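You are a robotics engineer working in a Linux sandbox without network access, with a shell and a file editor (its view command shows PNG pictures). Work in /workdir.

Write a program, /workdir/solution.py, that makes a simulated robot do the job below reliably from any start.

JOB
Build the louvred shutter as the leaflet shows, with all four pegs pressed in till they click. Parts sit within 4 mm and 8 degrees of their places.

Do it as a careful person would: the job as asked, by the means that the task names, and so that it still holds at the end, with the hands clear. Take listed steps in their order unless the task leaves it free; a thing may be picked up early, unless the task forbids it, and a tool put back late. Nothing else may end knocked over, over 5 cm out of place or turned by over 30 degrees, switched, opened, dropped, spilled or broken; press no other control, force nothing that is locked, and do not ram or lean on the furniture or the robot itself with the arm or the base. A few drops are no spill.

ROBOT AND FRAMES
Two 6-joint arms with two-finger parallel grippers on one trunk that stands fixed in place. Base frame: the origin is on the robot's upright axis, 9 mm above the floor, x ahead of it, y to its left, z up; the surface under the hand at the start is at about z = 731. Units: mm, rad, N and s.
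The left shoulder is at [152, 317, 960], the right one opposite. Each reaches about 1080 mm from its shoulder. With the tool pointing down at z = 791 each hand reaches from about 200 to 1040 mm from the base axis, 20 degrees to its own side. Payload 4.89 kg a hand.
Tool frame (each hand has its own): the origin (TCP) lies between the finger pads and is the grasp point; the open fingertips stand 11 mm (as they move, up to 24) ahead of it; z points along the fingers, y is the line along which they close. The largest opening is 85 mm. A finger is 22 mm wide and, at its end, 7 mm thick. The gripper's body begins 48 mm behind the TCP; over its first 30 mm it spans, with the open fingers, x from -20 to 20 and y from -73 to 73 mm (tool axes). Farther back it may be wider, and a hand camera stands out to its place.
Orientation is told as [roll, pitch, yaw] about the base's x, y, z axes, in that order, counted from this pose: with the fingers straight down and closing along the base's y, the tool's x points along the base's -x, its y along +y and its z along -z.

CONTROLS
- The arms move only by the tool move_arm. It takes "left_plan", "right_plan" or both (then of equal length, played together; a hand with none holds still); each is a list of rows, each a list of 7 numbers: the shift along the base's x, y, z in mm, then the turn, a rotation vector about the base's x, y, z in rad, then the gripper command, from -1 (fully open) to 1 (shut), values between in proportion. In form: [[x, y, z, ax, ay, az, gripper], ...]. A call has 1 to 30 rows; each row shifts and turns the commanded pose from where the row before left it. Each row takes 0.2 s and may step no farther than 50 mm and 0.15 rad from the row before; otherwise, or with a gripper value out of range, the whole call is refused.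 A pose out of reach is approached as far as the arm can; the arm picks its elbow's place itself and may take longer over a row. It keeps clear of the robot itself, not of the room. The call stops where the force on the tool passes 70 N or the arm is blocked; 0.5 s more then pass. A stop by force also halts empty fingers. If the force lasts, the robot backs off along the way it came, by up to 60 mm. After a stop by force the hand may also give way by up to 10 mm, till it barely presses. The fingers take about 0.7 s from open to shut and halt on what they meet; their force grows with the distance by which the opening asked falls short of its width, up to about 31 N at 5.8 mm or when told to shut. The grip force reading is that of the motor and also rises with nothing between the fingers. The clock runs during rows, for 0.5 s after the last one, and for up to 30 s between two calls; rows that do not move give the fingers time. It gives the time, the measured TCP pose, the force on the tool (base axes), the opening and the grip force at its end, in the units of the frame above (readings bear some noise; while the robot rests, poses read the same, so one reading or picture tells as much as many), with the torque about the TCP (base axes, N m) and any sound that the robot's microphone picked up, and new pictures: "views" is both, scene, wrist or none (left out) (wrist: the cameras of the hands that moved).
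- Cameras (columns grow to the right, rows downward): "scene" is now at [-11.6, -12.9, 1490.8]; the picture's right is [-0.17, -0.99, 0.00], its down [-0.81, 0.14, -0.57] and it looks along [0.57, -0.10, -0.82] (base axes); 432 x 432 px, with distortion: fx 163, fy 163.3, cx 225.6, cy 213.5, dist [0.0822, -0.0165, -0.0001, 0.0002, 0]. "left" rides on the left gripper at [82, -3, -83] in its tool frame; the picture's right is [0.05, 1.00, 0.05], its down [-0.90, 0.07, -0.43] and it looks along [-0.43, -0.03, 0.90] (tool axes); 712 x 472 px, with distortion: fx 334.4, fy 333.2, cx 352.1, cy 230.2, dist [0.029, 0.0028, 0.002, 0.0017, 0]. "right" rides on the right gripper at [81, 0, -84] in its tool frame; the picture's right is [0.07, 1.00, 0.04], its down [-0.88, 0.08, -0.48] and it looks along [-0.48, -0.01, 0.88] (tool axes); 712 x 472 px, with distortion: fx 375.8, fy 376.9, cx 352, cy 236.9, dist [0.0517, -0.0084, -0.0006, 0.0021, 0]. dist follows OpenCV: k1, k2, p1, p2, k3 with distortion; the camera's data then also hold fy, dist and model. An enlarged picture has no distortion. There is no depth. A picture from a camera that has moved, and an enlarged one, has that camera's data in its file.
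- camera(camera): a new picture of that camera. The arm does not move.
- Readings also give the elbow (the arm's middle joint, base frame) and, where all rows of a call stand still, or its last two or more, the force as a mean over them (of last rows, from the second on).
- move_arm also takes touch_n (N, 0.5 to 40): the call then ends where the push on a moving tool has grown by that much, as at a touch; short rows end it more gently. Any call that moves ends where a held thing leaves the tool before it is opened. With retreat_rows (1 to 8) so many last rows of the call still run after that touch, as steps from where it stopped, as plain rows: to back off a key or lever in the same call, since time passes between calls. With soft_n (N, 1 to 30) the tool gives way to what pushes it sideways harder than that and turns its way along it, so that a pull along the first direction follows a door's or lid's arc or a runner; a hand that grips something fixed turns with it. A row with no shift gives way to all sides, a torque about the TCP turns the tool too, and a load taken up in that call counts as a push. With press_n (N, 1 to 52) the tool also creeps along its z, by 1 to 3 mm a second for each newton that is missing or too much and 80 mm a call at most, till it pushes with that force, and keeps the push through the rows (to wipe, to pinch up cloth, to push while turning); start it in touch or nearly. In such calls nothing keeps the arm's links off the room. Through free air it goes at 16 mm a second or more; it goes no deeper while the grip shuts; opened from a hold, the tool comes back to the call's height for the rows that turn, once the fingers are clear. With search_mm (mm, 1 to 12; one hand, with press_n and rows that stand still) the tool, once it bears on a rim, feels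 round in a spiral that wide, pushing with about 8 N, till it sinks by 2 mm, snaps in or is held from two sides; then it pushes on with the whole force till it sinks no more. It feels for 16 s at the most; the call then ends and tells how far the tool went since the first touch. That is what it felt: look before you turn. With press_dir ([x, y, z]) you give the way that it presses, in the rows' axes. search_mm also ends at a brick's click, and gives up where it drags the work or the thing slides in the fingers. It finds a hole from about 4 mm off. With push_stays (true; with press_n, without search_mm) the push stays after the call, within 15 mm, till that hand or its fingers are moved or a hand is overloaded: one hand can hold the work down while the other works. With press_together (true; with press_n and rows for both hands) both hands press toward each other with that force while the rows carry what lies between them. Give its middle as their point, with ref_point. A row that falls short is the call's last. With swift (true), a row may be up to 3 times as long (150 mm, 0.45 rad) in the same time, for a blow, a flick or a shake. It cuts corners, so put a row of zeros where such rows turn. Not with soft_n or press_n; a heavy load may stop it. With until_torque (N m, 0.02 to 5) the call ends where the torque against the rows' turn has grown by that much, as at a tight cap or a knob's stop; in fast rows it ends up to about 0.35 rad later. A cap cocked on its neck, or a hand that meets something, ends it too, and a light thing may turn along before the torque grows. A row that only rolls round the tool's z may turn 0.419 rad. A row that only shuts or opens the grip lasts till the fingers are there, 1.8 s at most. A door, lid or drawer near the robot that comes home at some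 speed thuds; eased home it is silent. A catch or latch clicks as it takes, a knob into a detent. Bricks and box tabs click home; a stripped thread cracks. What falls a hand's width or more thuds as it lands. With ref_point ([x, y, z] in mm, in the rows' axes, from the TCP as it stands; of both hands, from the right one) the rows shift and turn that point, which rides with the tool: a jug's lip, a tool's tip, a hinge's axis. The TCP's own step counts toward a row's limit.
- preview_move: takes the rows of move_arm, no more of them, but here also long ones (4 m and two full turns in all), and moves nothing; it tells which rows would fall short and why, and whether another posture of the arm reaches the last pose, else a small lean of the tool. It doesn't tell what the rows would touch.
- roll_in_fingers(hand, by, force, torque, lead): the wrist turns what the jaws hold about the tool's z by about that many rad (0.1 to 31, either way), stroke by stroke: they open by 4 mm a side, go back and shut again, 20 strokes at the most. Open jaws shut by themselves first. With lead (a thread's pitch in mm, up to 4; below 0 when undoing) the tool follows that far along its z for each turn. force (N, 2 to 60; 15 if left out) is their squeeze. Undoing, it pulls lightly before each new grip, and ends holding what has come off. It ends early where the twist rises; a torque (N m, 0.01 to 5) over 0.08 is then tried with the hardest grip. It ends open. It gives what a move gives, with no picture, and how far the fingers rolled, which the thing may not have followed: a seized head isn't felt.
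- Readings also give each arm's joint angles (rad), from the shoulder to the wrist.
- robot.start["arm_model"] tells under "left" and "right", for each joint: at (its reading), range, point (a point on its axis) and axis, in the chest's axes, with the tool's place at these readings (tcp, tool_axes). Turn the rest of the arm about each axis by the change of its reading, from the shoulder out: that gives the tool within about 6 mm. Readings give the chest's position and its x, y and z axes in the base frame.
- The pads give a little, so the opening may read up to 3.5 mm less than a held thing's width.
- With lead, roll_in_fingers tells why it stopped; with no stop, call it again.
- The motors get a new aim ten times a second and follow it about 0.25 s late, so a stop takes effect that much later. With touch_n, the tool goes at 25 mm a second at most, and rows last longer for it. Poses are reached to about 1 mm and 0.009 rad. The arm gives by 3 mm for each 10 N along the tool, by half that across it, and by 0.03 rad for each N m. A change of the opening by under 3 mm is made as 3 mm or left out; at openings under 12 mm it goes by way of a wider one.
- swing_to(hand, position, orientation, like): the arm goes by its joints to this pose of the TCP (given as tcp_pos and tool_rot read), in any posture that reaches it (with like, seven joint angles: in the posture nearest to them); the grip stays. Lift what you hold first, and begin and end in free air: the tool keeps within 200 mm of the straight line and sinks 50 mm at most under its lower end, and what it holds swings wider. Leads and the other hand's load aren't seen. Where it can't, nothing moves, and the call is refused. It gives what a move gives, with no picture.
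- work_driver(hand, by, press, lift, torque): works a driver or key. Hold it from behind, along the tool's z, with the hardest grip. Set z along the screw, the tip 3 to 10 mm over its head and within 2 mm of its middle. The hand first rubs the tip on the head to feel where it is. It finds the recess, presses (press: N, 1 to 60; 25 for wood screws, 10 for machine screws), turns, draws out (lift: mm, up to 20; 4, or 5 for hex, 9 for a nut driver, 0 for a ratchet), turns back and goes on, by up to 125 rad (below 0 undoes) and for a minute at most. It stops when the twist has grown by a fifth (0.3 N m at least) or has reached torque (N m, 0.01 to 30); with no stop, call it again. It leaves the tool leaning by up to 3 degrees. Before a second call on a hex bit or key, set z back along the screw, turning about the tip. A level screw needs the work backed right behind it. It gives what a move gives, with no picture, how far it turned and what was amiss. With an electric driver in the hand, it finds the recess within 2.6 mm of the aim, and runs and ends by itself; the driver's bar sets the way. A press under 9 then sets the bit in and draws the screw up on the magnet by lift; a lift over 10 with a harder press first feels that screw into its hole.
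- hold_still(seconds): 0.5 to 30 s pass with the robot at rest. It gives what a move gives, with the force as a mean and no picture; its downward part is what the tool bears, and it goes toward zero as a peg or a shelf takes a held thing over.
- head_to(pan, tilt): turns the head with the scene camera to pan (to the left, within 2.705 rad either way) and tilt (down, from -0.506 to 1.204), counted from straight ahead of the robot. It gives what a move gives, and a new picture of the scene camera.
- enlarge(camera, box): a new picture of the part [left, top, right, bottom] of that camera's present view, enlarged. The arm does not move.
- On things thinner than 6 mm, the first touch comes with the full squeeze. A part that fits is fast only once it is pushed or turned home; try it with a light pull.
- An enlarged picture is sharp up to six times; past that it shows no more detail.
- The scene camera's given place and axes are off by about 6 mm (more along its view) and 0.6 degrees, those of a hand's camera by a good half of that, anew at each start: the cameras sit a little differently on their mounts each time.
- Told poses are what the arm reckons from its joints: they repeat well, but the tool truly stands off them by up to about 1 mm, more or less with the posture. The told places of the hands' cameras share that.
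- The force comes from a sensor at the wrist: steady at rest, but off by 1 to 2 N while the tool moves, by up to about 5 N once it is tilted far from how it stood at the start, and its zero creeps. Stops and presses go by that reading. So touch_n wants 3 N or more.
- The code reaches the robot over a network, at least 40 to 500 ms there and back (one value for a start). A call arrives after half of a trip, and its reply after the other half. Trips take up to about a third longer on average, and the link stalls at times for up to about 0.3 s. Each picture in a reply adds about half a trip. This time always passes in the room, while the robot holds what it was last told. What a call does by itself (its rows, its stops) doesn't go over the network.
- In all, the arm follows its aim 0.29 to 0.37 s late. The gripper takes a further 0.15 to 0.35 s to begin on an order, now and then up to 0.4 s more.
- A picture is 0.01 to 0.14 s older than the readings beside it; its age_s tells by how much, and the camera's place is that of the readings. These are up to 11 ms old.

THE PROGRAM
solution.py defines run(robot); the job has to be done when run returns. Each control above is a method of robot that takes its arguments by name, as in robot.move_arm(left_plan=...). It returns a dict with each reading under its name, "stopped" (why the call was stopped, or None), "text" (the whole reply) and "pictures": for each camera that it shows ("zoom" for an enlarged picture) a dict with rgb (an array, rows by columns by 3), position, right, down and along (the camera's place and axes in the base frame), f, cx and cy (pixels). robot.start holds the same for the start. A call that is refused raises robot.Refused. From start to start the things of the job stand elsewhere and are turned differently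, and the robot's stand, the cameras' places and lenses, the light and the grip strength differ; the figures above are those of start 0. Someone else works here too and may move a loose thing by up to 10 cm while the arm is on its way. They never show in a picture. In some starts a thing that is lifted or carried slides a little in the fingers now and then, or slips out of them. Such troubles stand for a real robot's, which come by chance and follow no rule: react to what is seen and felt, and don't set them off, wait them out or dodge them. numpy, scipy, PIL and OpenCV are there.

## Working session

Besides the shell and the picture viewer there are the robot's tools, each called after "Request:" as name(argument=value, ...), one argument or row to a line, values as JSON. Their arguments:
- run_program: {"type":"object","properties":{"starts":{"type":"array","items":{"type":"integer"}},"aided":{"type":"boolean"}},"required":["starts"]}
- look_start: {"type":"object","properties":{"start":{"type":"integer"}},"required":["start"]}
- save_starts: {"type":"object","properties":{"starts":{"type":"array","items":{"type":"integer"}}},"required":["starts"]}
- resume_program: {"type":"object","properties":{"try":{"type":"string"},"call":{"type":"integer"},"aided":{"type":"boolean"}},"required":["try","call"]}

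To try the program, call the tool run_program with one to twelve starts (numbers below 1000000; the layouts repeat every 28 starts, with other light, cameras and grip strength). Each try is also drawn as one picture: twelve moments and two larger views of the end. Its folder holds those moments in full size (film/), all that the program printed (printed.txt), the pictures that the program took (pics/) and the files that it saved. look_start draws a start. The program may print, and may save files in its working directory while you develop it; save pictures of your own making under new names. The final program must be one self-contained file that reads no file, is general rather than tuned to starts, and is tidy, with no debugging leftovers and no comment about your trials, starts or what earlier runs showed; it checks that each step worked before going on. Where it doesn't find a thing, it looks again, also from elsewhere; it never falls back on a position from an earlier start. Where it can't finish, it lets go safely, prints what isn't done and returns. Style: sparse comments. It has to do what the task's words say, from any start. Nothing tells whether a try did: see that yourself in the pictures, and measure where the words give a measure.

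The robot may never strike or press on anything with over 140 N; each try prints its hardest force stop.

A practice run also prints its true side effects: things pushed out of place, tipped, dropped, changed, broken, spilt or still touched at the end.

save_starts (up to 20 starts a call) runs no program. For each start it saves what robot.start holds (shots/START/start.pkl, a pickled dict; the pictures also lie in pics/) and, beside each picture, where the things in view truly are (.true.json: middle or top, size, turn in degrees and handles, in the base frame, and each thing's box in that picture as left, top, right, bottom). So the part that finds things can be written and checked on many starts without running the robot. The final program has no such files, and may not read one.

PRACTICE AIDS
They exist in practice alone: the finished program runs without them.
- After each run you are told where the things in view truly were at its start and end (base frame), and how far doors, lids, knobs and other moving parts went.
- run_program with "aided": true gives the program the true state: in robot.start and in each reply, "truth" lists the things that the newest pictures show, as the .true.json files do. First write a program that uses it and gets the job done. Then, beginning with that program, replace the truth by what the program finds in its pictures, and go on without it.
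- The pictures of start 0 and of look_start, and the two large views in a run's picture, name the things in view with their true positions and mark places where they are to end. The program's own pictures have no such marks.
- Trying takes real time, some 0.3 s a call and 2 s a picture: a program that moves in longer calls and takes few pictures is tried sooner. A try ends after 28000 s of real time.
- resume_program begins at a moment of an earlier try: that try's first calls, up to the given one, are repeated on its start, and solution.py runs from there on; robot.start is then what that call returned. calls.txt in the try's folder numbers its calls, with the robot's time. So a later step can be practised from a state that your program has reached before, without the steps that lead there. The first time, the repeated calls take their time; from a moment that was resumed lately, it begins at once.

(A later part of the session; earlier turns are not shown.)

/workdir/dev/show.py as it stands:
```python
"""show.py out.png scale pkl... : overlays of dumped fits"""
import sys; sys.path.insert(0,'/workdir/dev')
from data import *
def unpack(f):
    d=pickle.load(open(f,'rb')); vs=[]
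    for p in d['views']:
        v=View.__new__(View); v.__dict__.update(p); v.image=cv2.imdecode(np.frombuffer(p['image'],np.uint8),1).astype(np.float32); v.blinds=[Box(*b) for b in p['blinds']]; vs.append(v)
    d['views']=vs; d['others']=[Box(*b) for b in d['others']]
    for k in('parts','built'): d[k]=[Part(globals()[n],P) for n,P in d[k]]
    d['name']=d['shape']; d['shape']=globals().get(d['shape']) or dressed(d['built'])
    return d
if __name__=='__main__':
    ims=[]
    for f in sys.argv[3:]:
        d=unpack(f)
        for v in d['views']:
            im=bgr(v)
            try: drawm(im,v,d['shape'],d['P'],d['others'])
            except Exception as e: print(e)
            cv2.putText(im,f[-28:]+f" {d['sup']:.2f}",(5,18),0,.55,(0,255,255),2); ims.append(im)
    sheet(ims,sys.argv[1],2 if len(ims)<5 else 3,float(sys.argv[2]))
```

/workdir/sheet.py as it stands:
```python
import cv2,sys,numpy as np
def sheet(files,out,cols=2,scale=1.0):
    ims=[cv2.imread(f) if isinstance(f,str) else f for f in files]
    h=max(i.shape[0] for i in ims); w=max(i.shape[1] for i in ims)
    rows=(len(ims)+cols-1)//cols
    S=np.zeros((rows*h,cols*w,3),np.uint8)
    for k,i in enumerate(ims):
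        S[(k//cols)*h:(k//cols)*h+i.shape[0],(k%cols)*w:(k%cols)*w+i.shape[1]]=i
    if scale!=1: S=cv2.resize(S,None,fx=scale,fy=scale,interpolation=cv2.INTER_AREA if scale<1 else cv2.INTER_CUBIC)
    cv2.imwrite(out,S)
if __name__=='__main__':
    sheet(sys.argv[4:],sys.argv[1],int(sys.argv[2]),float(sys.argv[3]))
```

```bash
cd /workdir && sed -n 128,236p runs/017_start13/log.txt | cut -c1-190
```

```text
[202 421s r580]   fit check_hold SLAT 0.98 d [-0.3  0.4 -0.5] r[ 0.3 -0.1 -0.2] true [ 0.4 -0.9 -0.6]
[203 423s r585] jaws left 13 -> 13.0 at [950.2 107.3 815.4] tilt 62 cam [ 0.6 -0.4  0.7]
[206 428s r590]   fit follow_frame WORK 0.86 d [0.1 0.1 0.5] r[0.  0.1 0. ] 
[206 428s r590]   fit sitting SLAT 1.00 d [-0.   0.  -0.6] r[ 0. -0. -0.] true [ 0.3  1.1 -0.7]
[206 428s r590] fill DONE 8
[215 443s r609]   fit find_strips STRIP 0.90 d [-0.9  0.1 -0.2] r[ 1.7  0.1 -0. ] true [-0.5  0.3  0.4]
[219 450s r617]   fit find_strips STRIP 0.92 d [-0.6 -0.3 -0.2] r[1.4 0.1 0. ] true [-0.1  0.1  0.1]
[219 450s r617] find STRIP missing 0 [ 837 -166  765] [ 847 -233  765]
[219 450s r619] plan_pick right [ 847.1 -233.1  764.9] grasp 94 [33.   0.  23.1] w40 tilt 10 cam [-1.  -0.2 -0.2]
[221 456s r625]   fit pick STRIP 0.95 d [-0.1 -0.5  0.3] r[ 0.3 -0.1 -0. ] true [ 0.2  0.4 -0.2]
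[223 461s r628] feel left [ 0.6  0.1 -0.4] F[ 0.9  0.5 -0.6]
[224 463s r631] jaws right 0 -> 40.0 at [ 814.3 -240.4  788.8] tilt 10 cam [-1.  -0.2 -0.2]
[226 465s r636]   fit check_hold STRIP 0.94 d [ 0.2 -0.2 -0.1] r[ 0.1 -0.  -0.1] true [ 0.4  0.4 -0.9]
[228 468s r641]   fit check_hold STRIP 0.71 d [ 0.1  0.1 -0. ] r[-0.3  0.1 -0. ] true [ 0.1  0.3 -0.1]
[228 468s r641]   fit follow_frame WORK 0.83 d [-59.7   0.8   0.2] r[ 0. -0. -0.] 
[230 472s r648] feel left [ 0.  -0.5 -0.8] F[2.  0.2 2.1] load [  3.2 -93.4  53.7]
[231 473s r652] feel left [-0.4  0.2 -0.4] F[2.3 0.6 1.9] load [ -0.9 -94.4  53.1]
[232 475s r657] feel left [ 0.6  0.6 -2.3] F[ 0.5 -0.3  7.3] load [ -1.  -94.3  51.9]
[233 476s r661] feel left [ 0.2 -1.1 -2. ] F[-4.3  0.2 11.7] load [  0.1 -94.9  51.1]
[234 478s r667] jaws right 47 -> 47.2 at [776.8 -97.2 815.5] tilt 10 cam [-0.9 -0.3 -0.2]
[237 482s r672]   fit follow_frame WORK 0.76 d [60.  -0.2  0. ] r[0.1 0.  0.1] 
[237 482s r672]   fit sitting STRIP 0.54 d [-7.5  1.7  0.5] r[-0.2  0.5  0.2] true [-53.   -0.4   1.5]
[237 482s r672] SETBACK fill the strip does not sit in its place
[239 486s r677]   fit follow_frame WORK 0.61 d [ 0.4 -0.3 -0. ] r[0.  0.1 0. ] 
[241 489s r680]   fit follow_frame WORK 0.85 d [-0.4  0.1 -0.2] r[ 0.   0.  -0.1] 
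[241 489s r681]   fit sitting STRIP 0.63 d [-3.6  1.6  0.1] r[-0.1  0.6  0.1] true [-56.7  -0.5   1.9]
[250 505s r700]   fit find_strips STRIP 0.90 d [-0.8 -0.1 -0.2] r[ 1.5  0.1 -0. ] true [-0.5  0.5  0.4]
[250 505s r700] find STRIP missing 0 [861 -66 789] [ 837 -166  765]
[250 505s r701] plan_pick right [861.1 -66.2 788.5] grasp 94 [33.   0.  23.1] w40 tilt 9 cam [-0.9 -0.3 -0.2]
[252 511s r706]   fit pick STRIP 0.67 d [10.7 -0.5  0.3] r[-0.3 -0.3  0.1] true [46.   0.8  1.3]
[254 516s r710] feel left [-0.  -0.1  0.5] F[ 0.9  0.4 -0.1]
[255 517s r714] jaws right 0 -> 40.0 at [820.3 -80.7 812.1] tilt 9 cam [-0.9 -0.3 -0.2]
[257 519s r719]   fit check_hold STRIP 0.16 d [ 1.1 -0.4  0.6] r[ 0.  -0.7  0.1] true [45.1  0.2  0.4]
[259 525s r728]   fit measure_hold STRIP 0.78 d [54.9 -0.3  8.3] r[  0.4 -17.5   0.1] true [ 0.1  0.1 -1. ]
[259 525s r728]   fit measure_hold STRIP 0.75 d [ 0.1 -0.1 -0.5] r[0.  0.1 0. ] true [ 0.1  0.2 -0.5]
[262 534s r740]   fit check_hold STRIP 0.71 d [ 0.3  0.3 -0.4] r[-0.3  0.3  0.1] true [-0.1  0.  -0. ]
[262 534s r740]   fit follow_frame WORK 0.76 d [0.3 0.3 0. ] r[ 0. -0.  0.] 
[264 537s r745] feel left [ 0.  -0.1 -0.2] F[ 1.   0.4 -1. ] load [  3.  -93.9  52.7]
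[265 538s r747] feel left [-0.8 -0.1  0. ] F[ 1.3  0.3 -0.7] load [ -0.5 -94.3  52.5]
[266 540s r749] feel left [-0.1  1.2 -0.5] F[ 0.3 -1.   0.1] load [ -0.8 -95.1  49.5]
[267 541s r753] feel left [ 0.4 -0.8 -0.4] F[-0.1  0.3 -0.3] load [  0.  -95.1  49.4]
[268 542s r755] jaws right 47 -> 47.2 at [877.6 -61.  810.9] tilt 10 cam [-0.9 -0.3 -0.2]
[271 548s r762]   fit follow_frame WORK 0.88 d [-0.3 -0.4 -0.2] r[0. 0. 0.] 
[271 548s r762]   fit sitting STRIP 0.86 d [0.8 1.4 0.4] r[-0.1 -0.   0.2] true [-0.3  0.1  0.3]
[271 548s r762] fill DONE 9
[271 548s r764] plan_pick right [ 836.6 -166.3  764.6] grasp 94 [33.   0.  23.1] w40 tilt 10 cam [-1.  -0.2 -0.2]
[273 554s r769]   fit pick STRIP 0.96 d [-0.1 -0.2  0.3] r[ 0.3 -0.1 -0. ] true [ 0.6 -0.3  0.2]
[275 559s r773] feel left [0.3 0.4 0.7] F[ 0.4  0.5 -0.1]
[276 561s r776] jaws right 0 -> 40.0 at [ 804.1 -173.7  787.5] tilt 10 cam [-1.  -0.2 -0.2]
[278 563s r781]   fit check_hold STRIP 0.88 d [ 0.7 -0.4  0.7] r[0.1 0.1 0. ] true [-0.8 -0.  -0.1]
[280 567s r787]   fit check_hold STRIP 0.53 d [-0.4 -0.1 -0.2] r[-0.2 -0.2  0.1] true [ 0.4  0.5 -0.3]
[280 567s r788]   fit follow_frame WORK 0.82 d [-59.7   0.6   0.4] r[-0. -0. -0.] 
[282 571s r795] feel left [ 0.  -0.2 -1.5] F[1.7 0.1 1.9] load [ 2.8 94.2 54. ]
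[283 572s r801] feel left [-0.2 -0.  -0.6] F[2.1 0.4 1.9] load [-0.9 93.9 53.6]
[284 573s r807] feel left [ 1.   0.3 -2.3] F[ 0.6 -1.   7. ] load [-1.2 94.  52.2]
[285 575s r812] feel left [-0.3  1.9 -2.1] F[-0.9 -2.3  9. ] load [-0.5 94.2 51.2]
[286 577s r818] jaws right 47 -> 47.2 at [712.4  80.6 814. ] tilt 10 cam [-0.9 -0.3 -0.2]
[289 582s r824]   fit follow_frame WORK 0.85 d [59.8 -0.3  0.3] r[-0.   0.1  0.1] 
[289 582s r825]   fit sitting STRIP 0.50 d [-6.6 -1.9  0.7] r[0.2 0.5 0.1] true [-54.3   0.5   1. ]
[289 582s r825] SETBACK fill the strip does not sit in its place
[291 585s r830]   fit follow_frame WORK 0.60 d [-0.2  0.  -0. ] r[ 0.  0. -0.] 
[293 588s r834]   fit follow_frame WORK 0.50 d [0.3 0.8 0.2] r[ 0.1  0.1 -0.4] 
[293 588s r834]   fit sitting STRIP 0.89 d [1.2 0.4 0.3] r[-0.1 -0.1  0.6] true [-0.4  0.1  0.1]
[295 591s r839]   fit follow_frame WORK 0.81 d [-0.1 -0.4 -0.3] r[-0.  -0.1  0.4] 
[295 591s r840]   fit sitting STRIP 0.48 d [-4.5 -2.3  1. ] r[0.2 0.3 0.1] true [-56.3   0.4   1.6]
[310 617s r881]   fit stray STRIP 0.75 d [-89.   67.8  50.9] r[ 2.6  1.6 19.9] true [-0.3 -0.1 -0.5]
[310 617s r881] stray [743.3  92.2 791.5] r[ 2.6  1.6 19.9]
[310 617s r881] find STRIP missing 0 [743  92 792]
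[310 617s r882] plan_pick left [743.3  92.2 791.5] grasp 60 [12.   0.  23.1] w40 tilt 9 cam [0.9 0.3 0.2]
[314 642s r902]   fit pick STRIP 0.92 d [-0.5 -0.6  0.2] r[-1.1 -0.   0. ] true [ 0.2  0.5 -0.7]
[316 647s r906] feel left [-0.4  0.3 -0.3] F[-0.2  0.2  0.4]
[317 650s r914] jaws left 0 -> 40.0 at [755.2  94.8 814.8] tilt 9 cam [0.9 0.3 0.2]
[319 652s r920]   fit check_hold STRIP 0.80 d [0.2 0.1 0.2] r[ 0.  -0.2 -0. ] true [ 0.4 -0.1 -0.5]
[321 654s r923]   fit check_hold STRIP 0.91 d [ 0.1 -0.1 -0.1] r[-0.  -0.1 -0. ] true [ 0.2 -0.1 -0.2]
[321 654s r924]   fit follow_frame WORK 0.86 d [-0.5 -0.6  0.6] r[-0.  -0.1  0. ] 
[323 657s r929] feel left [ 0.4 -0.2 -0.2] F[-0.2  0.3  0.5] load [-3.2 94.3 53.2]
[324 658s r934] feel left [ 0.4  0.7 -0.3] F[-0.2 -0.1  0.1] load [ 0.6 93.5 53.3]
[325 660s r939] feel left [-0.8  0.3 -0.4] F[-0.2  0.4  0.4] load [ 0.9 93.6 50. ]
[326 661s r942] feel left [ 0.3 -0.7  0. ] F[ 0.1  0.1 -0.4] load [-0.1 96.6 49.5]
[327 662s r944] jaws left 47 -> 47.2 at [810.2 118.6 813.5] tilt 10 cam [0.9 0.3 0.2]
[330 667s r949]   fit follow_frame WORK 0.83 d [ 0.2 -0.2  0.2] r[-0.  -0.2 -0.1] 
[330 667s r949]   fit sitting STRIP 0.52 d [-0.2  0.6  1.1] r[ 0.7 -0.   0.1] true [ 0.1  0.7 -0.8]
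[330 667s r949] SETBACK fill the strip does not sit in its place
[332 671s r955]   fit follow_frame WORK 0.51 d [-0.3 -0.1  0.4] r[-0.1 -0.1  0.1] 
[334 674s r958]   fit follow_frame WORK 0.51 d [-0.4  1.8  0.4] r[ 0.1 -0.   0.3] 
[334 674s r958]   fit sitting STRIP 0.90 d [ 0.5 -0.6  0.4] r[ 0.1 -0.1 -0.1] true [ 0.3  0.6 -0.1]
[336 677s r962]   fit follow_frame WORK 0.78 d [ 0.2 -1.2 -0.6] r[-0.1  0.1 -0.1] 
[336 677s r962]   fit sitting STRIP 0.55 d [0.2 0.5 1.5] r[ 1.3 -0.4 -0.2] true [ 0.4  0.3 -0.4]
[336 677s r963] plan_pick left [798.7 114.6 789.4] grasp 60 [12.   0.  23.1] w40 tilt 10 cam [0.9 0.3 0.2]
[338 680s r967]   fit pick STRIP 0.54 d [ 0.5 -0.1  0.6] r[ 0.  -0.1  0.1] true [-0.1  0.4 -1. ]
[340 685s r971] feel left [-0.2  0.   0.3] F[0.  0.2 0.4]
[341 687s r976] jaws left 0 -> 40.0 at [810.7 118.2 813. ] tilt 11 cam [0.9 0.3 0.2]
[343 689s r983]   fit check_hold STRIP 0.41 d [ 0.1  0.  -1. ] r[-0.   0.2 -0. ] true [-0.1  0.2 -0.8]
[346 697s r999]   fit measure_hold STRIP 0.88 d [10.7 -0.  -1.5] r[ -0.3 -16.8  -0.1] true [-0.1  0.3 -0.5]
[346 697s r999]   fit measure_hold STRIP 0.41 d [0.1 0.  0.1] r[-0. -0. -0.] true [-0.2  0.3 -0.6]
[350 709s r1014]   fit check_hold STRIP 0.88 d [-0.6 -0.3  0.5] r[ 0.  -0.1 -0. ] true [0.3 0.3 0.1]
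[350 709s r1015]   fit follow_frame WORK 0.76 d [ 0.3 -0.2 -0.7] r[ 0.   0.  -0.1] 
[352 713s r1021] feel left [-0.4 -0.3 -1.5] F[-0.4  0.3  1.3] load [-2.7 93.8 53.4]
[353 714s r1027] feel left [-0.4  1.1  0.6] F[-1.4 -0.1  1.5] load [ 1.  92.5 51.3]
[354 715s r1032] feel left [ 0.3 -1.1 -0.5] F[0.6 0.  1.6] load [ 0.1 94.8 49. ]
[355 716s r1037] feel left [ 0.5 -0.3 -0.5] F[ 0.7 -0.2  2.5] load [-0.5 96.1 48.8]
[356 718s r1040] jaws left 47 -> 47.2 at [809.9 118.1 812.1] tilt 11 cam [0.9 0.3 0.2]
[359 722s r1045]   fit follow_frame WORK 0.76 d [ 0.3  0.5 -0.2] r[0.  0.1 0. ] 
[359 722s r1046]   fit sitting STRIP 0.53 d [-0.8 -0.   1.1] r[ 0.6 -0.1  0.1] true [ 0.7  0.6 -0.5]
[359 722s r1046] SETBACK fill the strip does not sit in its place
[361 725s r1050]   fit follow_frame WORK 0.51 d [-0.4 -0.4  0.1] r[-0.2 -0.   0. ] 
[363 728s r1053]   fit follow_frame WORK 0.38 d [0.5 0.3 1.9] r[ 0.  -0.1 -0.1] 
[363 728s r1053] SETBACK fill the frame is not where it was
[365 731s r1057]   fit follow_frame WORK 0.35 d [ 0.3 -0.3 -0.1] r[ 0.  -0.1 -0.1] 
```

```bash
cd /workdir && export OMP_NUM_THREADS=1 OPENBLAS_NUM_THREADS=1 && cat dev/data.py | head -40; R=runs/017_start13; python dev/show.py v/a.png 1 $R/f228_follow_frame.pkl $R/f330_sitting.pkl $R/f363_follow_frame.pkl $R/f361_follow_frame.pkl
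```

```text
import sys,os,glob,json,pickle
os.chdir('/workdir'); sys.path.insert(0,'/workdir')
from sheet import sheet
for f in sorted(glob.glob('src/*.py')): exec(compile(open(f).read(),f,'exec'))
np.set_printoptions(precision=2,suppress=True,linewidth=200)
STARTS=[s for s in range(112,140) if s not in(124,138)]
def pic(f):
    d=json.load(open(f[:-4]+'.json')); d['rgb']=cv2.imread(f)[:,:,::-1]
    return d
def load(s):
    r=[x for x in glob.glob(f'runs/0*_start{s}') if int(x[5:8])<=10][0]
    meta,truth=pickle.load(open(r+'/meta.pkl','rb'))
    fs=sorted(glob.glob(r+'/pics/*.png'))[3:]
    fs=fs[:len(meta)]
    vs=[]
    for f,m in zip(fs,meta):
        v=View(pic(f)); v.label=m['label'].split()[0]; v.T=m['T']; v.file=f
        v.cam=m['cam'] if m['cam']!='zoom' else (m['label'].split()+['scene'])[1]
        if v.cam!='scene': v.blinds=[b.moved(m['T'][v.cam]) for b in hand_boxes(85)]
        vs.append(v)
    return vs,truth
def bgr(v): return np.clip(v.image[:,:,::-1],0,255).astype(np.uint8).copy()
def draw(im,v,shape,pose,col=(0,0,255),others=()):
    e=shape.outline(place(inv(pose),at(v.pose))); P=place(pose,e[:,0]); P=P[v.sees(P,others)]
    for p in v.project(P): cv2.circle(im,tuple((p*16).round().astype(int).tolist()),12,col,-1,cv2.LINE_AA,4)
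    return im
def tpose(t,z=None): return flat_pose([*t['centre'][:2],t['centre'][2] if z is None else z],np.radians(t['yaw']))
def dyaw(A,B,m=360): return (np.degrees(heading(A[:3,0])-heading(B[:3,0]))+m/2)%m-m/2
def loadc(s):
    vs,tr=load(s); c=pickle.load(open('dev/cal.pkl','rb'))[s]
    for v in vs: v.pose=nudged(v.told,c[v.cam])
    return vs,tr,c['Fleft']
def yaws(z,step,span=360,about=0): return flat_pose((0,0,z),about+np.radians(np.arange(-span/2,span/2,step)))
def drawm(im,v,shape,P,others=(),reach=1.2,k=1,o=(0,0)):
    m=Match(v,shape,P,reach,others); ok=m.trust*np.exp(-(m.misses(P)/2)**2)
    for p,g in zip(v.project(place(P,m.points)),ok): cv2.circle(im,tuple((((p-o+.5)*k-.5)*16).round().astype(int).tolist()),14,(0,255,0) if g>.5 else (0,0,255),-1,cv2.LINE_AA,4)
    return im
```

View /workdir/v/a.png

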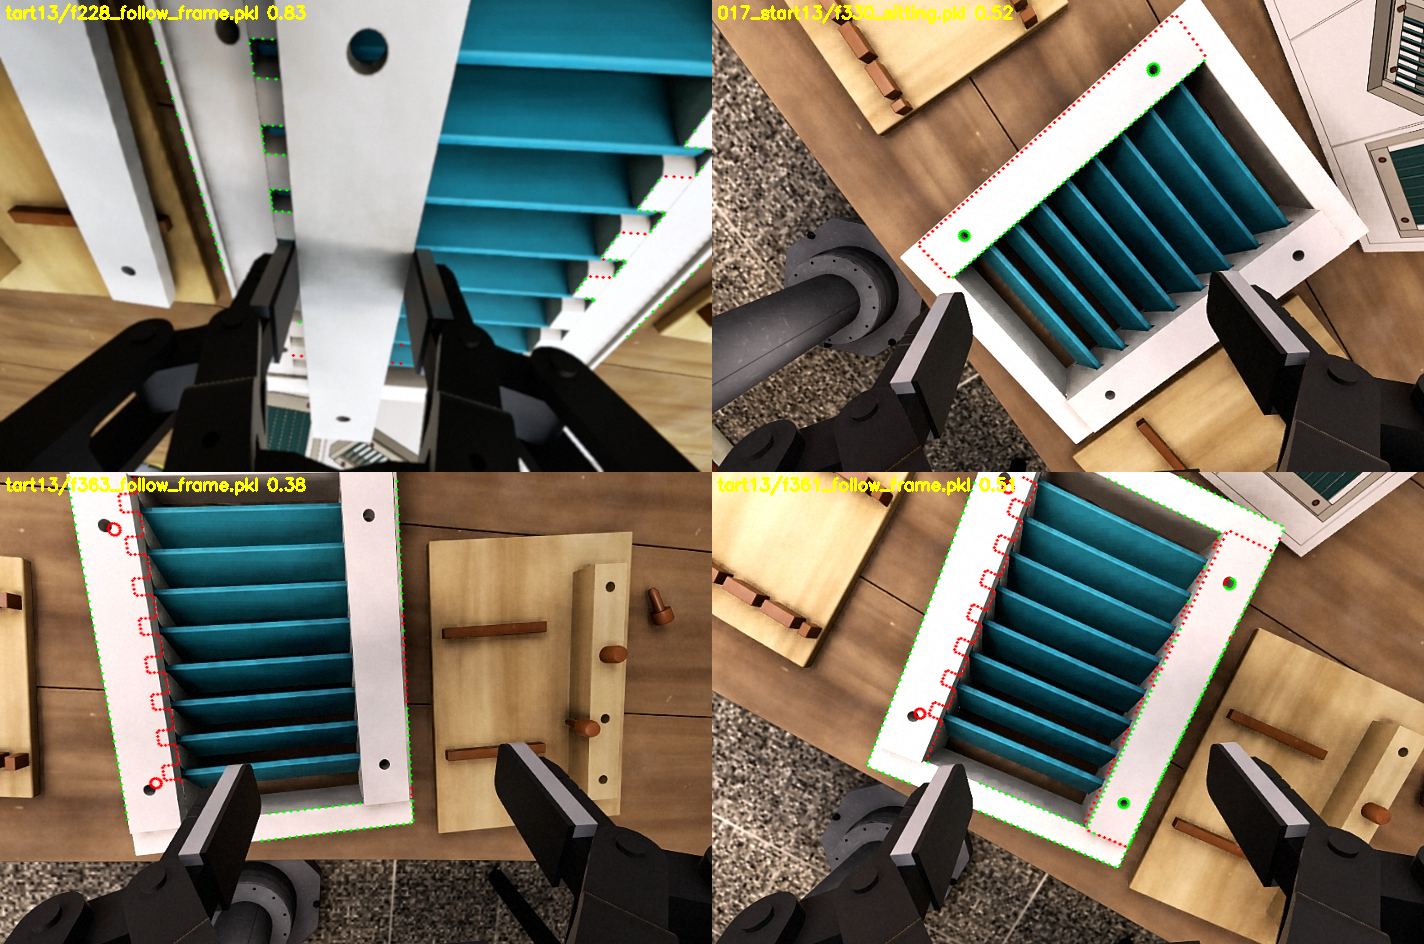

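```bash
cd /workdir && grep -h "fit sitting STRIP" runs/017_*/log.txt | awk '{print $7}' | sort -n | tr '\n' ' '; echo; grep "fit follow_frame" runs/017_*/log.txt | python -c "
import sys,re
for l in sys.stdin:
    m=re.search(r'start(\d+)/log.txt:\[(\d+).*WORK (\S+) d \[([^\]]*)\]',l); d=[float(x) for x in m[4].split()]
    if max(map(abs,d))>3: print(m[1],m[2],m[3],d)
"; echo; grep "fit pick" runs/017_*/log.txt | python -c "
import sys,re
for l in sys.stdin:
    m=re.search(r'start(\d+)/log.txt:\[(\d+).*pick (\S+) (\S+) d \[([^\]]*)\].*true \[([^\]]*)\]',l)
    if not m: print(l[:150]); continue
    d=[float(x) for x in m[5].split()]; t=[float(x) for x in m[6].split()]
    if max(map(abs,d+t))>3 or float(m[4])<.5: print(m[1],m[2],m[3],m[4],d,t)
"
```

```text
0.48 0.50 0.51 0.51 0.52 0.53 0.54 0.55 0.56 0.58 0.59 0.62 0.63 0.66 0.66 0.67 0.69 0.69 0.70 0.71 0.72 0.75 0.75 0.75 0.76 0.77 0.81 0.83 0.83 0.83 0.84 0.84 0.86 0.86 0.86 0.87 0.89 0.89 0.89 0.89 0.90 0.90 0.90 0.91 0.92 0.93 
13 228 0.83 [-59.7, 0.8, 0.2]
13 237 0.76 [60.0, -0.2, 0.0]
13 280 0.82 [-59.7, 0.6, 0.4]
13 289 0.85 [59.8, -0.3, 0.3]
13 372 0.33 [-13.9, 7.5, -0.1]
13 374 0.30 [-13.6, 8.7, -0.2]
13 381 0.37 [-14.5, 7.1, 0.4]
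13 383 0.36 [-14.4, 6.8, 0.5]
13 391 0.33 [-13.9, 7.3, -0.1]
13 393 0.34 [-14.2, 7.3, 0.1]
13 400 0.35 [-14.1, 7.2, -0.2]
13 402 0.34 [-13.9, 7.2, -0.3]
13 409 0.37 [-14.3, 7.2, 0.5]
13 411 0.40 [-14.6, 6.8, 0.4]
13 418 0.34 [-14.7, 7.0, 0.2]
14 249 0.48 [-27.7, -5.0, -2.4]
14 255 0.75 [27.9, 3.8, -0.3]
14 264 0.50 [-0.5, -4.4, -2.2]
14 273 0.84 [0.6, 4.8, -0.3]
14 291 0.49 [1.0, -4.1, -2.2]
14 300 0.89 [-1.2, 4.3, -0.4]
15 112 0.82 [-3.5, 0.2, -0.4]
18 95 0.85 [-3.9, -1.3, -0.2]
24 383 0.71 [-0.8, -4.8, 0.4]
24 443 0.75 [-59.6, -2.1, 0.1]
24 452 0.74 [59.2, 0.5, -0.4]
24 465 0.28 [1.4, -12.8, 1.6]
24 467 0.33 [1.4, -12.5, 1.4]
24 474 0.38 [0.2, -12.8, 0.4]
24 476 0.38 [0.5, -13.1, 0.2]
24 483 0.31 [0.5, -12.6, 1.8]
24 485 0.31 [0.5, -12.7, 1.6]
24 492 0.38 [0.5, -13.2, 0.2]
24 494 0.37 [0.2, -12.9, 0.4]
24 501 0.38 [0.0, -12.9, 0.5]
24 503 0.36 [0.4, -13.0, 0.4]
24 510 0.34 [1.3, -12.1, 1.7]
24 512 0.34 [1.5, -12.2, 1.4]
24 519 0.28 [1.2, -12.9, 1.5]
4 430 0.76 [-0.0, 3.6, 1.0]
4 479 0.77 [-0.2, 4.8, -0.2]
4 524 0.66 [-0.9, 3.9, 1.5]
8 274 0.55 [-30.2, 0.2, 0.7]
8 279 0.55 [29.9, 0.1, 0.2]
8 285 0.61 [-29.6, -0.2, 0.9]
8 290 0.64 [29.5, 0.1, -0.2]
8 298 0.57 [-29.8, -0.1, 0.8]
8 303 0.55 [30.3, 0.3, 0.3]
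8 310 0.54 [29.5, -1.0, 0.7]
8 315 0.75 [-30.0, 0.7, -0.3]
8 321 0.55 [30.0, -0.6, 0.9]
8 326 0.51 [-30.1, 0.3, 0.5]
8 333 0.57 [-29.5, 0.4, 0.7]
8 338 0.61 [29.9, 0.4, 0.1]
8 345 0.55 [29.7, -1.1, 1.1]
8 350 0.54 [-29.9, 0.5, -0.0]
8 356 0.56 [29.9, -0.4, 0.9]

13 252 STRIP 0.67 [10.7, -0.5, 0.3] [46.0, 0.8, 1.3]
14 1053 PEG 0.62 [0.3, -0.3, -4.0] [2.1, 0.4, 3.7]
15 43 SLAT 0.64 [0.0, 3.8, -0.4] [-0.1, -5.7, 2.5]
15 191 SLAT 0.86 [0.0, 1.4, -0.1] [-0.4, -3.5, 2.2]
15 233 SLAT 0.86 [-0.2, 1.1, -0.1] [0.2, -3.4, 2.2]
16 127 SLAT 0.61 [-0.9, 3.8, -0.4] [0.5, -3.7, 0.8]
16 375 PEG 0.13 [0.0, 0.2, -1.4] [-0.4, -8.6, -0.8]
24 44 SLAT 0.85 [-0.0, 7.9, -0.1] [0.5, -7.2, 1.1]
24 77 SLAT 0.45 [0.1, 3.9, -0.2] [-0.0, -3.4, 1.2]
24 96 SLAT 0.83 [-0.3, 7.4, -0.1] [0.4, -6.8, 1.1]
24 150 SLAT 0.76 [-0.8, -0.3, -0.0] [3.9, 0.4, 1.4]
24 395 STRIP 0.38 [2.1, -1.0, 1.4] [-1.9, 1.4, -2.0]
6 139 SLAT 0.79 [-1.5, 4.1, -0.4] [0.5, -4.0, 0.9]
6 161 SLAT 0.44 [-1.5, 3.5, -0.4] [0.4, -3.6, 0.9]
65 127 SLAT 0.69 [-3.6, 1.7, -0.0] [1.3, -2.4, 0.8]
65 149 SLAT 0.71 [-4.3, 0.3, 0.2] [0.6, -1.0, 0.4]
65 190 SLAT 0.75 [-3.1, 0.9, 0.2] [0.1, -1.1, 0.3]
```

```bash
cd /workdir && sed -n 156,335p runs/017_start14/log.txt | grep -v "fit confirm_peg PEG 0\.[0-4]" | cut -c1-170 | grep -v "feel left .*F\[[^]]*\]$" | awk 'NR<=50 || NR>60' | head -120
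```

```text
[237 478s r683]   fit measure_hold STRIP 0.89 d [ 0.1  0.  -0. ] r[0.  0.1 0. ] true [-0.4  0.2  0.1]
[240 487s r693] jaws left 0 -> 40.2 at [654.5  35.3 908.7] tilt 29 cam [-0.4  0.9 -0.3]
[241 488s r695] jaws right 50 -> 49.9 at [660.6 -20.2 887.8] tilt 28 cam [ 0.1 -0.9 -0.3]
[243 490s r698]   fit check_hold STRIP 0.96 d [-0.8 -0.3 -0.5] r[-0.4  0.  -0.1] true [0.4 0.2 0.6]
[246 499s r709]   fit check_hold STRIP 0.50 d [ 4.5 -0.9  2.5] r[-4.5 -0.7 -0.3] true [-4.   0.2 -1.8]
[248 504s r718]   fit measure_hold STRIP 0.62 d [ 12.2  -0.  -12.9] r[ -1.3 -17.1  -0.2] true [ 1.  -0.7  0.4]
[248 504s r718]   fit measure_hold STRIP 0.65 d [ 0.1 -0.   0. ] r[ 0.1 -0.  -0. ] true [ 0.9 -0.7  0.3]
[249 511s r727]   fit follow_frame WORK 0.48 d [-27.7  -5.   -2.4] r[-0.  -0.   0.2] 
[251 514s r733]   ! left stopped in row 3 (left hand): touch  F [2.3, -1.6, -0.5] op 40.2
[251 514s r733] feel left [-0.4  0.4 -2.6] F[ 2.3 -1.6 -0.5] load [ 3.4 94.4 52.7]
[252 516s r739]   ! left stopped in row 2 (left hand): touch  F [1.9, -0.7, 0.6] op 40.2
[252 516s r739] feel left [-0.8  1.7 -2.3] F[ 1.9 -0.7  0.6] load [ 0.8 94.5 52.6]
[252 516s r739] SETBACK bring the strip did not go in
[255 523s r750]   fit follow_frame WORK 0.75 d [27.9  3.8 -0.3] r[-0.   0.1 -0.2] 
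[256 523s r752]   fit check_hold STRIP 0.49 d [0.4 0.  1.9] r[ 0.3 -0.9  0. ] true [ 0.9  0.7 -4.6]
[258 530s r763]   fit measure_hold STRIP 0.57 d [ 14.4   0.5 -15.1] r[  0.6 -20.6  -0.5] true [ 0.3  0.5 -0.3]
[258 530s r764]   fit measure_hold STRIP 0.48 d [-0.2  0.   0. ] r[0. 0. 0.] true [ 0.4  0.5 -0.3]
[261 543s r780]   fit check_hold STRIP 0.65 d [ 1.6 -0.5  0.5] r[-2.4 -0.5 -0.1] true [-1.2 -0.1  0.7]
[263 548s r790]   fit measure_hold STRIP 0.54 d [ 12.9  -0.3 -11.5] r[ -3.1 -16.9  -0.7] true [-0.6 -0.1 -0.5]
[263 548s r790]   fit measure_hold STRIP 0.66 d [ 0.3 -0.  -0.1] r[-0.4 -0.1  0. ] true [-1.  -0.1 -0.5]
[264 555s r798]   fit follow_frame WORK 0.50 d [-0.5 -4.4 -2.2] r[ 0.  -0.   0.1] 
[266 558s r805]   ! left stopped in row 3 (left hand): touch  F [3.0, -1.5, -0.5] op 40.2
[266 558s r805] feel left [-0.5  0.4 -3. ] F[ 3.  -1.5 -0.5] load [ 3.6 94.4 53.5]
[267 560s r809] feel left [-0.   0.5 -1.4] F[ 3.9 -2.   1.4] load [-0.7 94.2 51.7]
[268 561s r816]   ! left stopped in row 3 (left hand): touch  F [3.0, -1.9, -0.9] op 40.2
[268 561s r816] feel left [ 0.2 -0.8 -3.7] F[ 3.  -1.9 -0.9] load [-1.2 93.8 50.6]
[269 562s r821] feel left [ 1.3 -0.6 -3.9] F[ 0.8 -1.6  4.8] load [-0.8 94.8 51.1]
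[270 564s r826] jaws left 47 -> 46.8 at [957.8  28.4 816.2] tilt 44 cam [-0.3  0.7 -0.7]
[273 570s r832]   fit follow_frame WORK 0.84 d [ 0.6  4.8 -0.3] r[-0.   0.1 -0.1] 
[273 570s r832]   fit sitting STRIP 0.89 d [-0.2 -6.8  0.4] r[1.2 0.1 0.1] true [-0.9  1.   0.3]
[273 570s r832] SETBACK fill the strip does not sit in its place
[275 573s r835]   fit follow_frame WORK 0.84 d [-0.2 -0.1 -0.2] r[-0.   0.1 -0. ] 
[277 575s r838]   fit follow_frame WORK 0.85 d [-0.1  0.1 -0.5] r[-0.   0.  -0.1] 
[277 575s r838]   fit sitting STRIP 0.83 d [ 0.9 -0.3  0.9] r[-1.1 -0.  -0.1] true [-0.1  1.2  0. ]
[279 578s r842]   fit follow_frame WORK 0.86 d [ 0.5 -0.1 -0.3] r[-0.  -0.   0.1] 
[279 578s r842]   fit sitting STRIP 0.89 d [-0.1 -6.8  0.5] r[1.2 0.2 0.1] true [-1.1  1.2  0.2]
[279 578s r842] plan_pick left [970.2 -16.4 791.8] grasp 150 [29.6  0.  23.4] w40 tilt 40 cam [-0.2  0.7 -0.6]
[281 584s r847]   fit pick STRIP 0.90 d [-0.  -0.1 -0.1] r[ 0.5  0.1 -0.1] true [ 1.2 -1.   0.3]
[284 590s r855] jaws left 0 -> 40.2 at [961.   11.5 814.7] tilt 40 cam [-0.2  0.7 -0.6]
[286 592s r861]   fit check_hold STRIP 0.79 d [ 0.3 -0.   0. ] r[0.5 0.  0. ] true [ 0.9 -0.9  1.5]
[288 594s r864]   fit check_hold STRIP 0.57 d [ 3.8 -1.1  3.3] r[-5.9 -0.3 -0.1] true [-3.5  0.6 -2.6]
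[290 599s r872]   fit measure_hold STRIP 0.59 d [11.5 -0.3 -7.9] r[ -0.8 -17.1   0. ] true [ 0.3 -0.6  0.1]
[290 599s r872]   fit measure_hold STRIP 0.64 d [ 0.2 -0.1  0.1] r[ 0.1 -0.  -0. ] true [ 0.1 -0.5 -0. ]
[291 605s r880]   fit follow_frame WORK 0.49 d [ 1.  -4.1 -2.2] r[-0.  -0.   0.2] 
[293 608s r885] feel left [ 0.2 -0.4 -1.1] F[ 2.6 -1.9  1. ] load [ 2.9 94.  51.3]
[294 610s r889] feel left [ 0.  -0.2  0.5] F[ 2.1 -1.5  0.6] load [-1.1 94.1 49.7]
[295 611s r895] feel left [-0.3 -0.5 -1.9] F[1.3 0.1 4.2] load [-0.5 94.4 48.8]
[296 612s r899] feel left [ 0.6 -0.1 -1.9] F[0.  0.1 7.8] load [ 0.  95.4 48.7]
[297 614s r903] jaws left 47 -> 46.8 at [963.2  11.  814.5] tilt 40 cam [-0.2  0.7 -0.6]
[300 619s r909]   fit follow_frame WORK 0.89 d [-1.2  4.3 -0.4] r[-0.  -0.  -0.2] 
[314 647s r946]   fit check_hold STRIP 0.94 d [-0.3  0.   0.5] r[-0.1 -0.  -0.1] true [ 0.2  1.  -0.2]
[316 649s r949]   fit check_hold STRIP 0.96 d [-0.1 -0.3 -0.4] r[ 0.1 -0.   0. ] true [0.4 1.  0.1]
[316 649s r950]   fit follow_frame WORK 0.75 d [ 0.3 -0.2 -0.4] r[ 0.  0. -0.] 
[318 652s r955] feel left [-0.9 -0.   0.6] F[ 2.4 -1.1 -1. ] load [-2.9 95.5 51.6]
[319 654s r958] feel left [ 0.9 -0.8 -0.9] F[ 1.4  1.4 -1.1] load [-0.1 93.7 53.1]
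[320 655s r964] feel left [ 0.3  0.  -0.8] F[ 1.2  1.6 -1.3] load [ 0.1 94.  49.3]
[321 656s r968] feel left [ 0.5  0.4 -0.2] F[ 2.5 -0.9  0.5] load [ 0.1 95.8 49. ]
[322 657s r971] jaws left 47 -> 46.8 at [967.7  13.2 815.3] tilt 40 cam [ 0.2 -0.7  0.6]
[325 661s r975]   fit follow_frame WORK 0.87 d [-0.2  0.3 -0.5] r[ 0. -0. -0.] 
[325 661s r976]   fit sitting STRIP 0.66 d [ 0.9 -0.3  0.2] r[ 0.5  0.  -0. ] true [-0.8  1.3  0.7]
[325 661s r976] fill DONE 10
[332 678s r993]   fit confirm_peg PEG 0.91 d [  2.4   1.3 -21.8] r[ 1.8 -6.   0. ] true [-1.6  0.3  1.8]
[336 686s r1003]   fit confirm_peg PEG 0.93 d [  3.    0.5 -22.7] r[ 0.1 -7.5  0. ] true [-1.1  0.1  1.4]
[424 876s r1222]   fit confirm_peg PEG 0.70 d [29.6  1.6  1.5] r[ 0.3 -9.   0. ] true [-0.5 -0.9 -0.5]
[424 876s r1222] find PEG missing 1 [ 887 -397  774] [ 945 -384  775] [1077 -249  752]
[424 876s r1228] plan_pick right [ 945.3 -384.1  774.8] grasp 12 [ 2.1  0.  32.8] w16 tilt 10 cam [-1.   0.  -0.2]
[426 886s r1236]   fit pick PEG 0.94 d [ 1.5 -0.  -0.1] r[-0.1  0.3  0. ] true [-0.1 -0.1  1.4]
[429 892s r1241] jaws right 0 -> 16.0 at [ 941.4 -383.9  806.8] tilt 10 cam [-1.   0.  -0.2]
[431 894s r1245]   fit check_hold PEG 0.92 d [-0.5  0.1  0.4] r[ 0.1 -0.8  0. ] true [ 0.9 -0.6  0.9]
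[433 900s r1253]   fit check_hold PEG 0.82 d [ 0.1 -0.1 -0.2] r[-0.1 -0.2  0. ] true [ 0.8 -0.4  1.2]
[434 900s r1254]   fit follow_frame WORK 0.79 d [-0.3  0.7  0.3] r[-0.  -0.   0.1] 
[434 900s r1254]   fit hole_over STRIP 0.89 d [-0.2  0.1  0. ] r[ 0.9 -0.  -0. ] true [ 0.   0.3 -0.8]
[436 904s r1265]   ! right stopped in row 7 (right hand): touch  F [0.6, 0.4, -4.0] op 16.0
[436 904s r1265] feel left [ 0.5  0.  -6. ] F[ 0.6  0.4 -4. ] load [-99.4 -96.5  62.2]
[437 905s r1268] jaws right 23 -> 22.2 at [762.1  20.4 839. ] tilt 11 cam [-0.8 -0.5 -0.2]
[440 911s r1274]   fit follow_frame WORK 0.81 d [ 0.4 -0.2 -0.1] r[0.1 0.  0.1] 
[442 914s r1277]   fit sitting PEG 0.94 d [ 1.2  0.9 10.9] r[ 0.3  1.6 -0. ] true [-1.  -1.   3.7]
[444 920s r1285]   ! right stopped in row 9 (right hand): touch  F [0.7, 0.2, 0.0] op 0.0
[445 924s r1300]   ! right  ['heard: snap'] F [-10.8, -3.1, 51.5] op 0.0
[445 924s r1300] play PRESS [772.   23.7 837.3] F[-10.8  -3.1  51.5] op 0.0 {'stopped': None, 'heard': 'snap'}
[447 927s r1314] fill DONE 11
[541 1146s r1545] find PEG missing 1 [ 887 -397  774] [1077 -249  752]
[541 1146s r1548] plan_pick right [ 886.8 -397.3  774.4] grasp 16 [ 7.2  0.  33.5] w16 tilt 30 cam [-0.8 -0.2 -0.5]
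[544 1157s r1557]   fit pick PEG 0.94 d [ 0.7 -0.4 -0.1] r[ 0.1  0.  -0. ] true [ 0.9 -0.3  1.7]
[547 1164s r1563] jaws right 0 -> 16.0 at [ 879.3 -398.3  807.3] tilt 30 cam [-0.8 -0.2 -0.5]
[549 1166s r1566]   fit check_hold PEG 0.88 d [-1.2 -0.3 -0.2] r[-0.3 -1.1  0. ] true [ 1.7 -0.1  1.7]
[551 1172s r1575]   fit check_hold PEG 0.99 d [0.3 0.2 0.2] r[ 0.3 -0.3  0. ] true [ 1.7 -0.6  1.3]
[552 1172s r1576]   fit follow_frame WORK 0.56 d [-0.   2.2 -0.2] r[-0.  -0.   0.1] 
[552 1172s r1576]   fit hole_over STRIP 0.61 d [-0.1  0.1  0.1] r[-0.4  0.  -0. ] true [-0.3 -1.5  0.4]
[554 1176s r1589]   ! right stopped in row 7 (right hand): touch  F [0.7, 1.7, 0.5] op 16.0
[554 1176s r1589] feel left [-0.1 -0.3 -2.5] F[0.7 1.7 0.5] load [-99.7  96.   57.5]
[555 1178s r1593] jaws right 23 -> 23.0 at [941.7  77.1 833.8] tilt 31 cam [-0.7 -0.5 -0.5]
[558 1184s r1599]   fit follow_frame WORK 0.74 d [ 0.1 -2.1  0.3] r[-0.  -0.1 -0.1] 
[560 1188s r1603]   fit sitting PEG 0.96 d [0.7 1.  5.9] r[-0.5  0.7  0. ] true [-0.5 -1.1  3.4]
[563 1202s r1618]   ! left stopped in row 9 (left hand): touch  F [1.4, -1.0, 1.1] op 0.0
[564 1205s r1634]   ! left  ['heard: snap'] F [-9.9, 3.2, 52.1] op 0.0
[564 1205s r1634] play PRESS [950.1  80.4 838. ] F[-9.9  3.2 52.1] op 0.0 {'stopped': None, 'heard': 'snap'}
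[566 1209s r1649] fill DONE 12
[661 1421s r1891] find PEG missing 1 [1077 -249  752]
[661 1421s r1892] SETBACK plan_pick no peg can be gripped
[663 1428s r1899]   fit follow_frame WORK 0.75 d [ 0.6 -0.4  0.5] r[-0.   0.  -0.1] 
[665 1430s r1902]   fit follow_frame WORK 0.76 d [-0.8 -0.6 -0.2] r[ 0.  -0.1  0. ] 
[667 1434s r1905]   fit sitting PEG 0.19 d [0.9 0.2 7.8] r[-0.1  0.5 -0. ] true [-201.1    0.6   -7.5]
[738 1590s r2069]   fit confirm_peg PEG 0.51 d [31.8  2.2 -0.4] r[-0.2 -0.6 -0. ] true [-8.1 -0.8 -0.1]
[766 1660s r2132]   fit confirm_peg PEG 0.79 d [23.9  0.9  0.2] r[-0.2  3.2  0. ] true [-0.2  0.7  1.4]
[768 1663s r2135] find PEG missing 1 [ 980 -459  752]
[768 1663s r2137] plan_pick right [ 979.9 -459.2  751.8] grasp 94 [ 19.8   0.  -16.5] w8 tilt 16 cam [-0.9 -0.4 -0.3]
[770 1670s r2143]   fit pick PEG 0.68 d [-0.  -0.3  0.7] r[ 0.1 -0.5 -0. ] true [ 0.2 -0.4  0.7]
[773 1676s r2148] jaws right 0 -> 7.4 at [ 965.3 -464.5  771.1] tilt 15 cam [-0.9 -0.4 -0.3]
[774 1678s r2153] plan_handover [650.    0.  873.6] r[-69.3 -37.  -82.9] (np.int64(8), np.int64(16))
[778 1690s r2171]   fit measure_hold PEG 0.72 d [-1.2 -2.9 -9.5] r[14.2 -3.7  0.3] true [-0.7  0.7  0.2]
[778 1690s r2171]   fit measure_hold PEG 0.00 d [0. 0. 0.] r[-0.  0. -0.] true [-0.7  0.7  0.2]
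[781 1698s r2180] jaws left 0 -> 16.0 at [652.5  29.9 892.3] tilt 49 cam [-0.8 -0.5  0.3]
[782 1700s r2182] jaws right 18 -> 18.3 at [646.7 -21.9 885.4] tilt 38 cam [-0.3 -0.7 -0.6]
[784 1701s r2185]   fit check_hold PEG 0.92 d [-0.1 -0.5 -1.3] r[ 0.  -4.1  0. ] true [-0.4  0.2  0.9]
[787 1711s r2198]   fit check_hold PEG 0.81 d [-0.8  0.7  0.2] r[-0.1 -0.1 -0. ] true [ 1.3 -1.6  1.9]
[788 1711s r2199]   fit follow_frame WORK 0.74 d [-0.4 -0.3 -0.1] r[-0.  -0.  -0.1] 
[788 1711s r2199]   fit hole_over STRIP 0.79 d [-0.1  0.1  0. ] r[ 0.3 -0.  -0. ] true [ 0.4  1.6 -0.4]
[790 1715s r2211]   ! left stopped in row 7 (left hand): touch  F [2.4, -2.1, -0.1] op 16.0
[790 1715s r2211] feel left [ 0.  -0.5 -7.6] F[ 2.4 -2.1 -0.1] load [100.3 -96.3  63.5]
```

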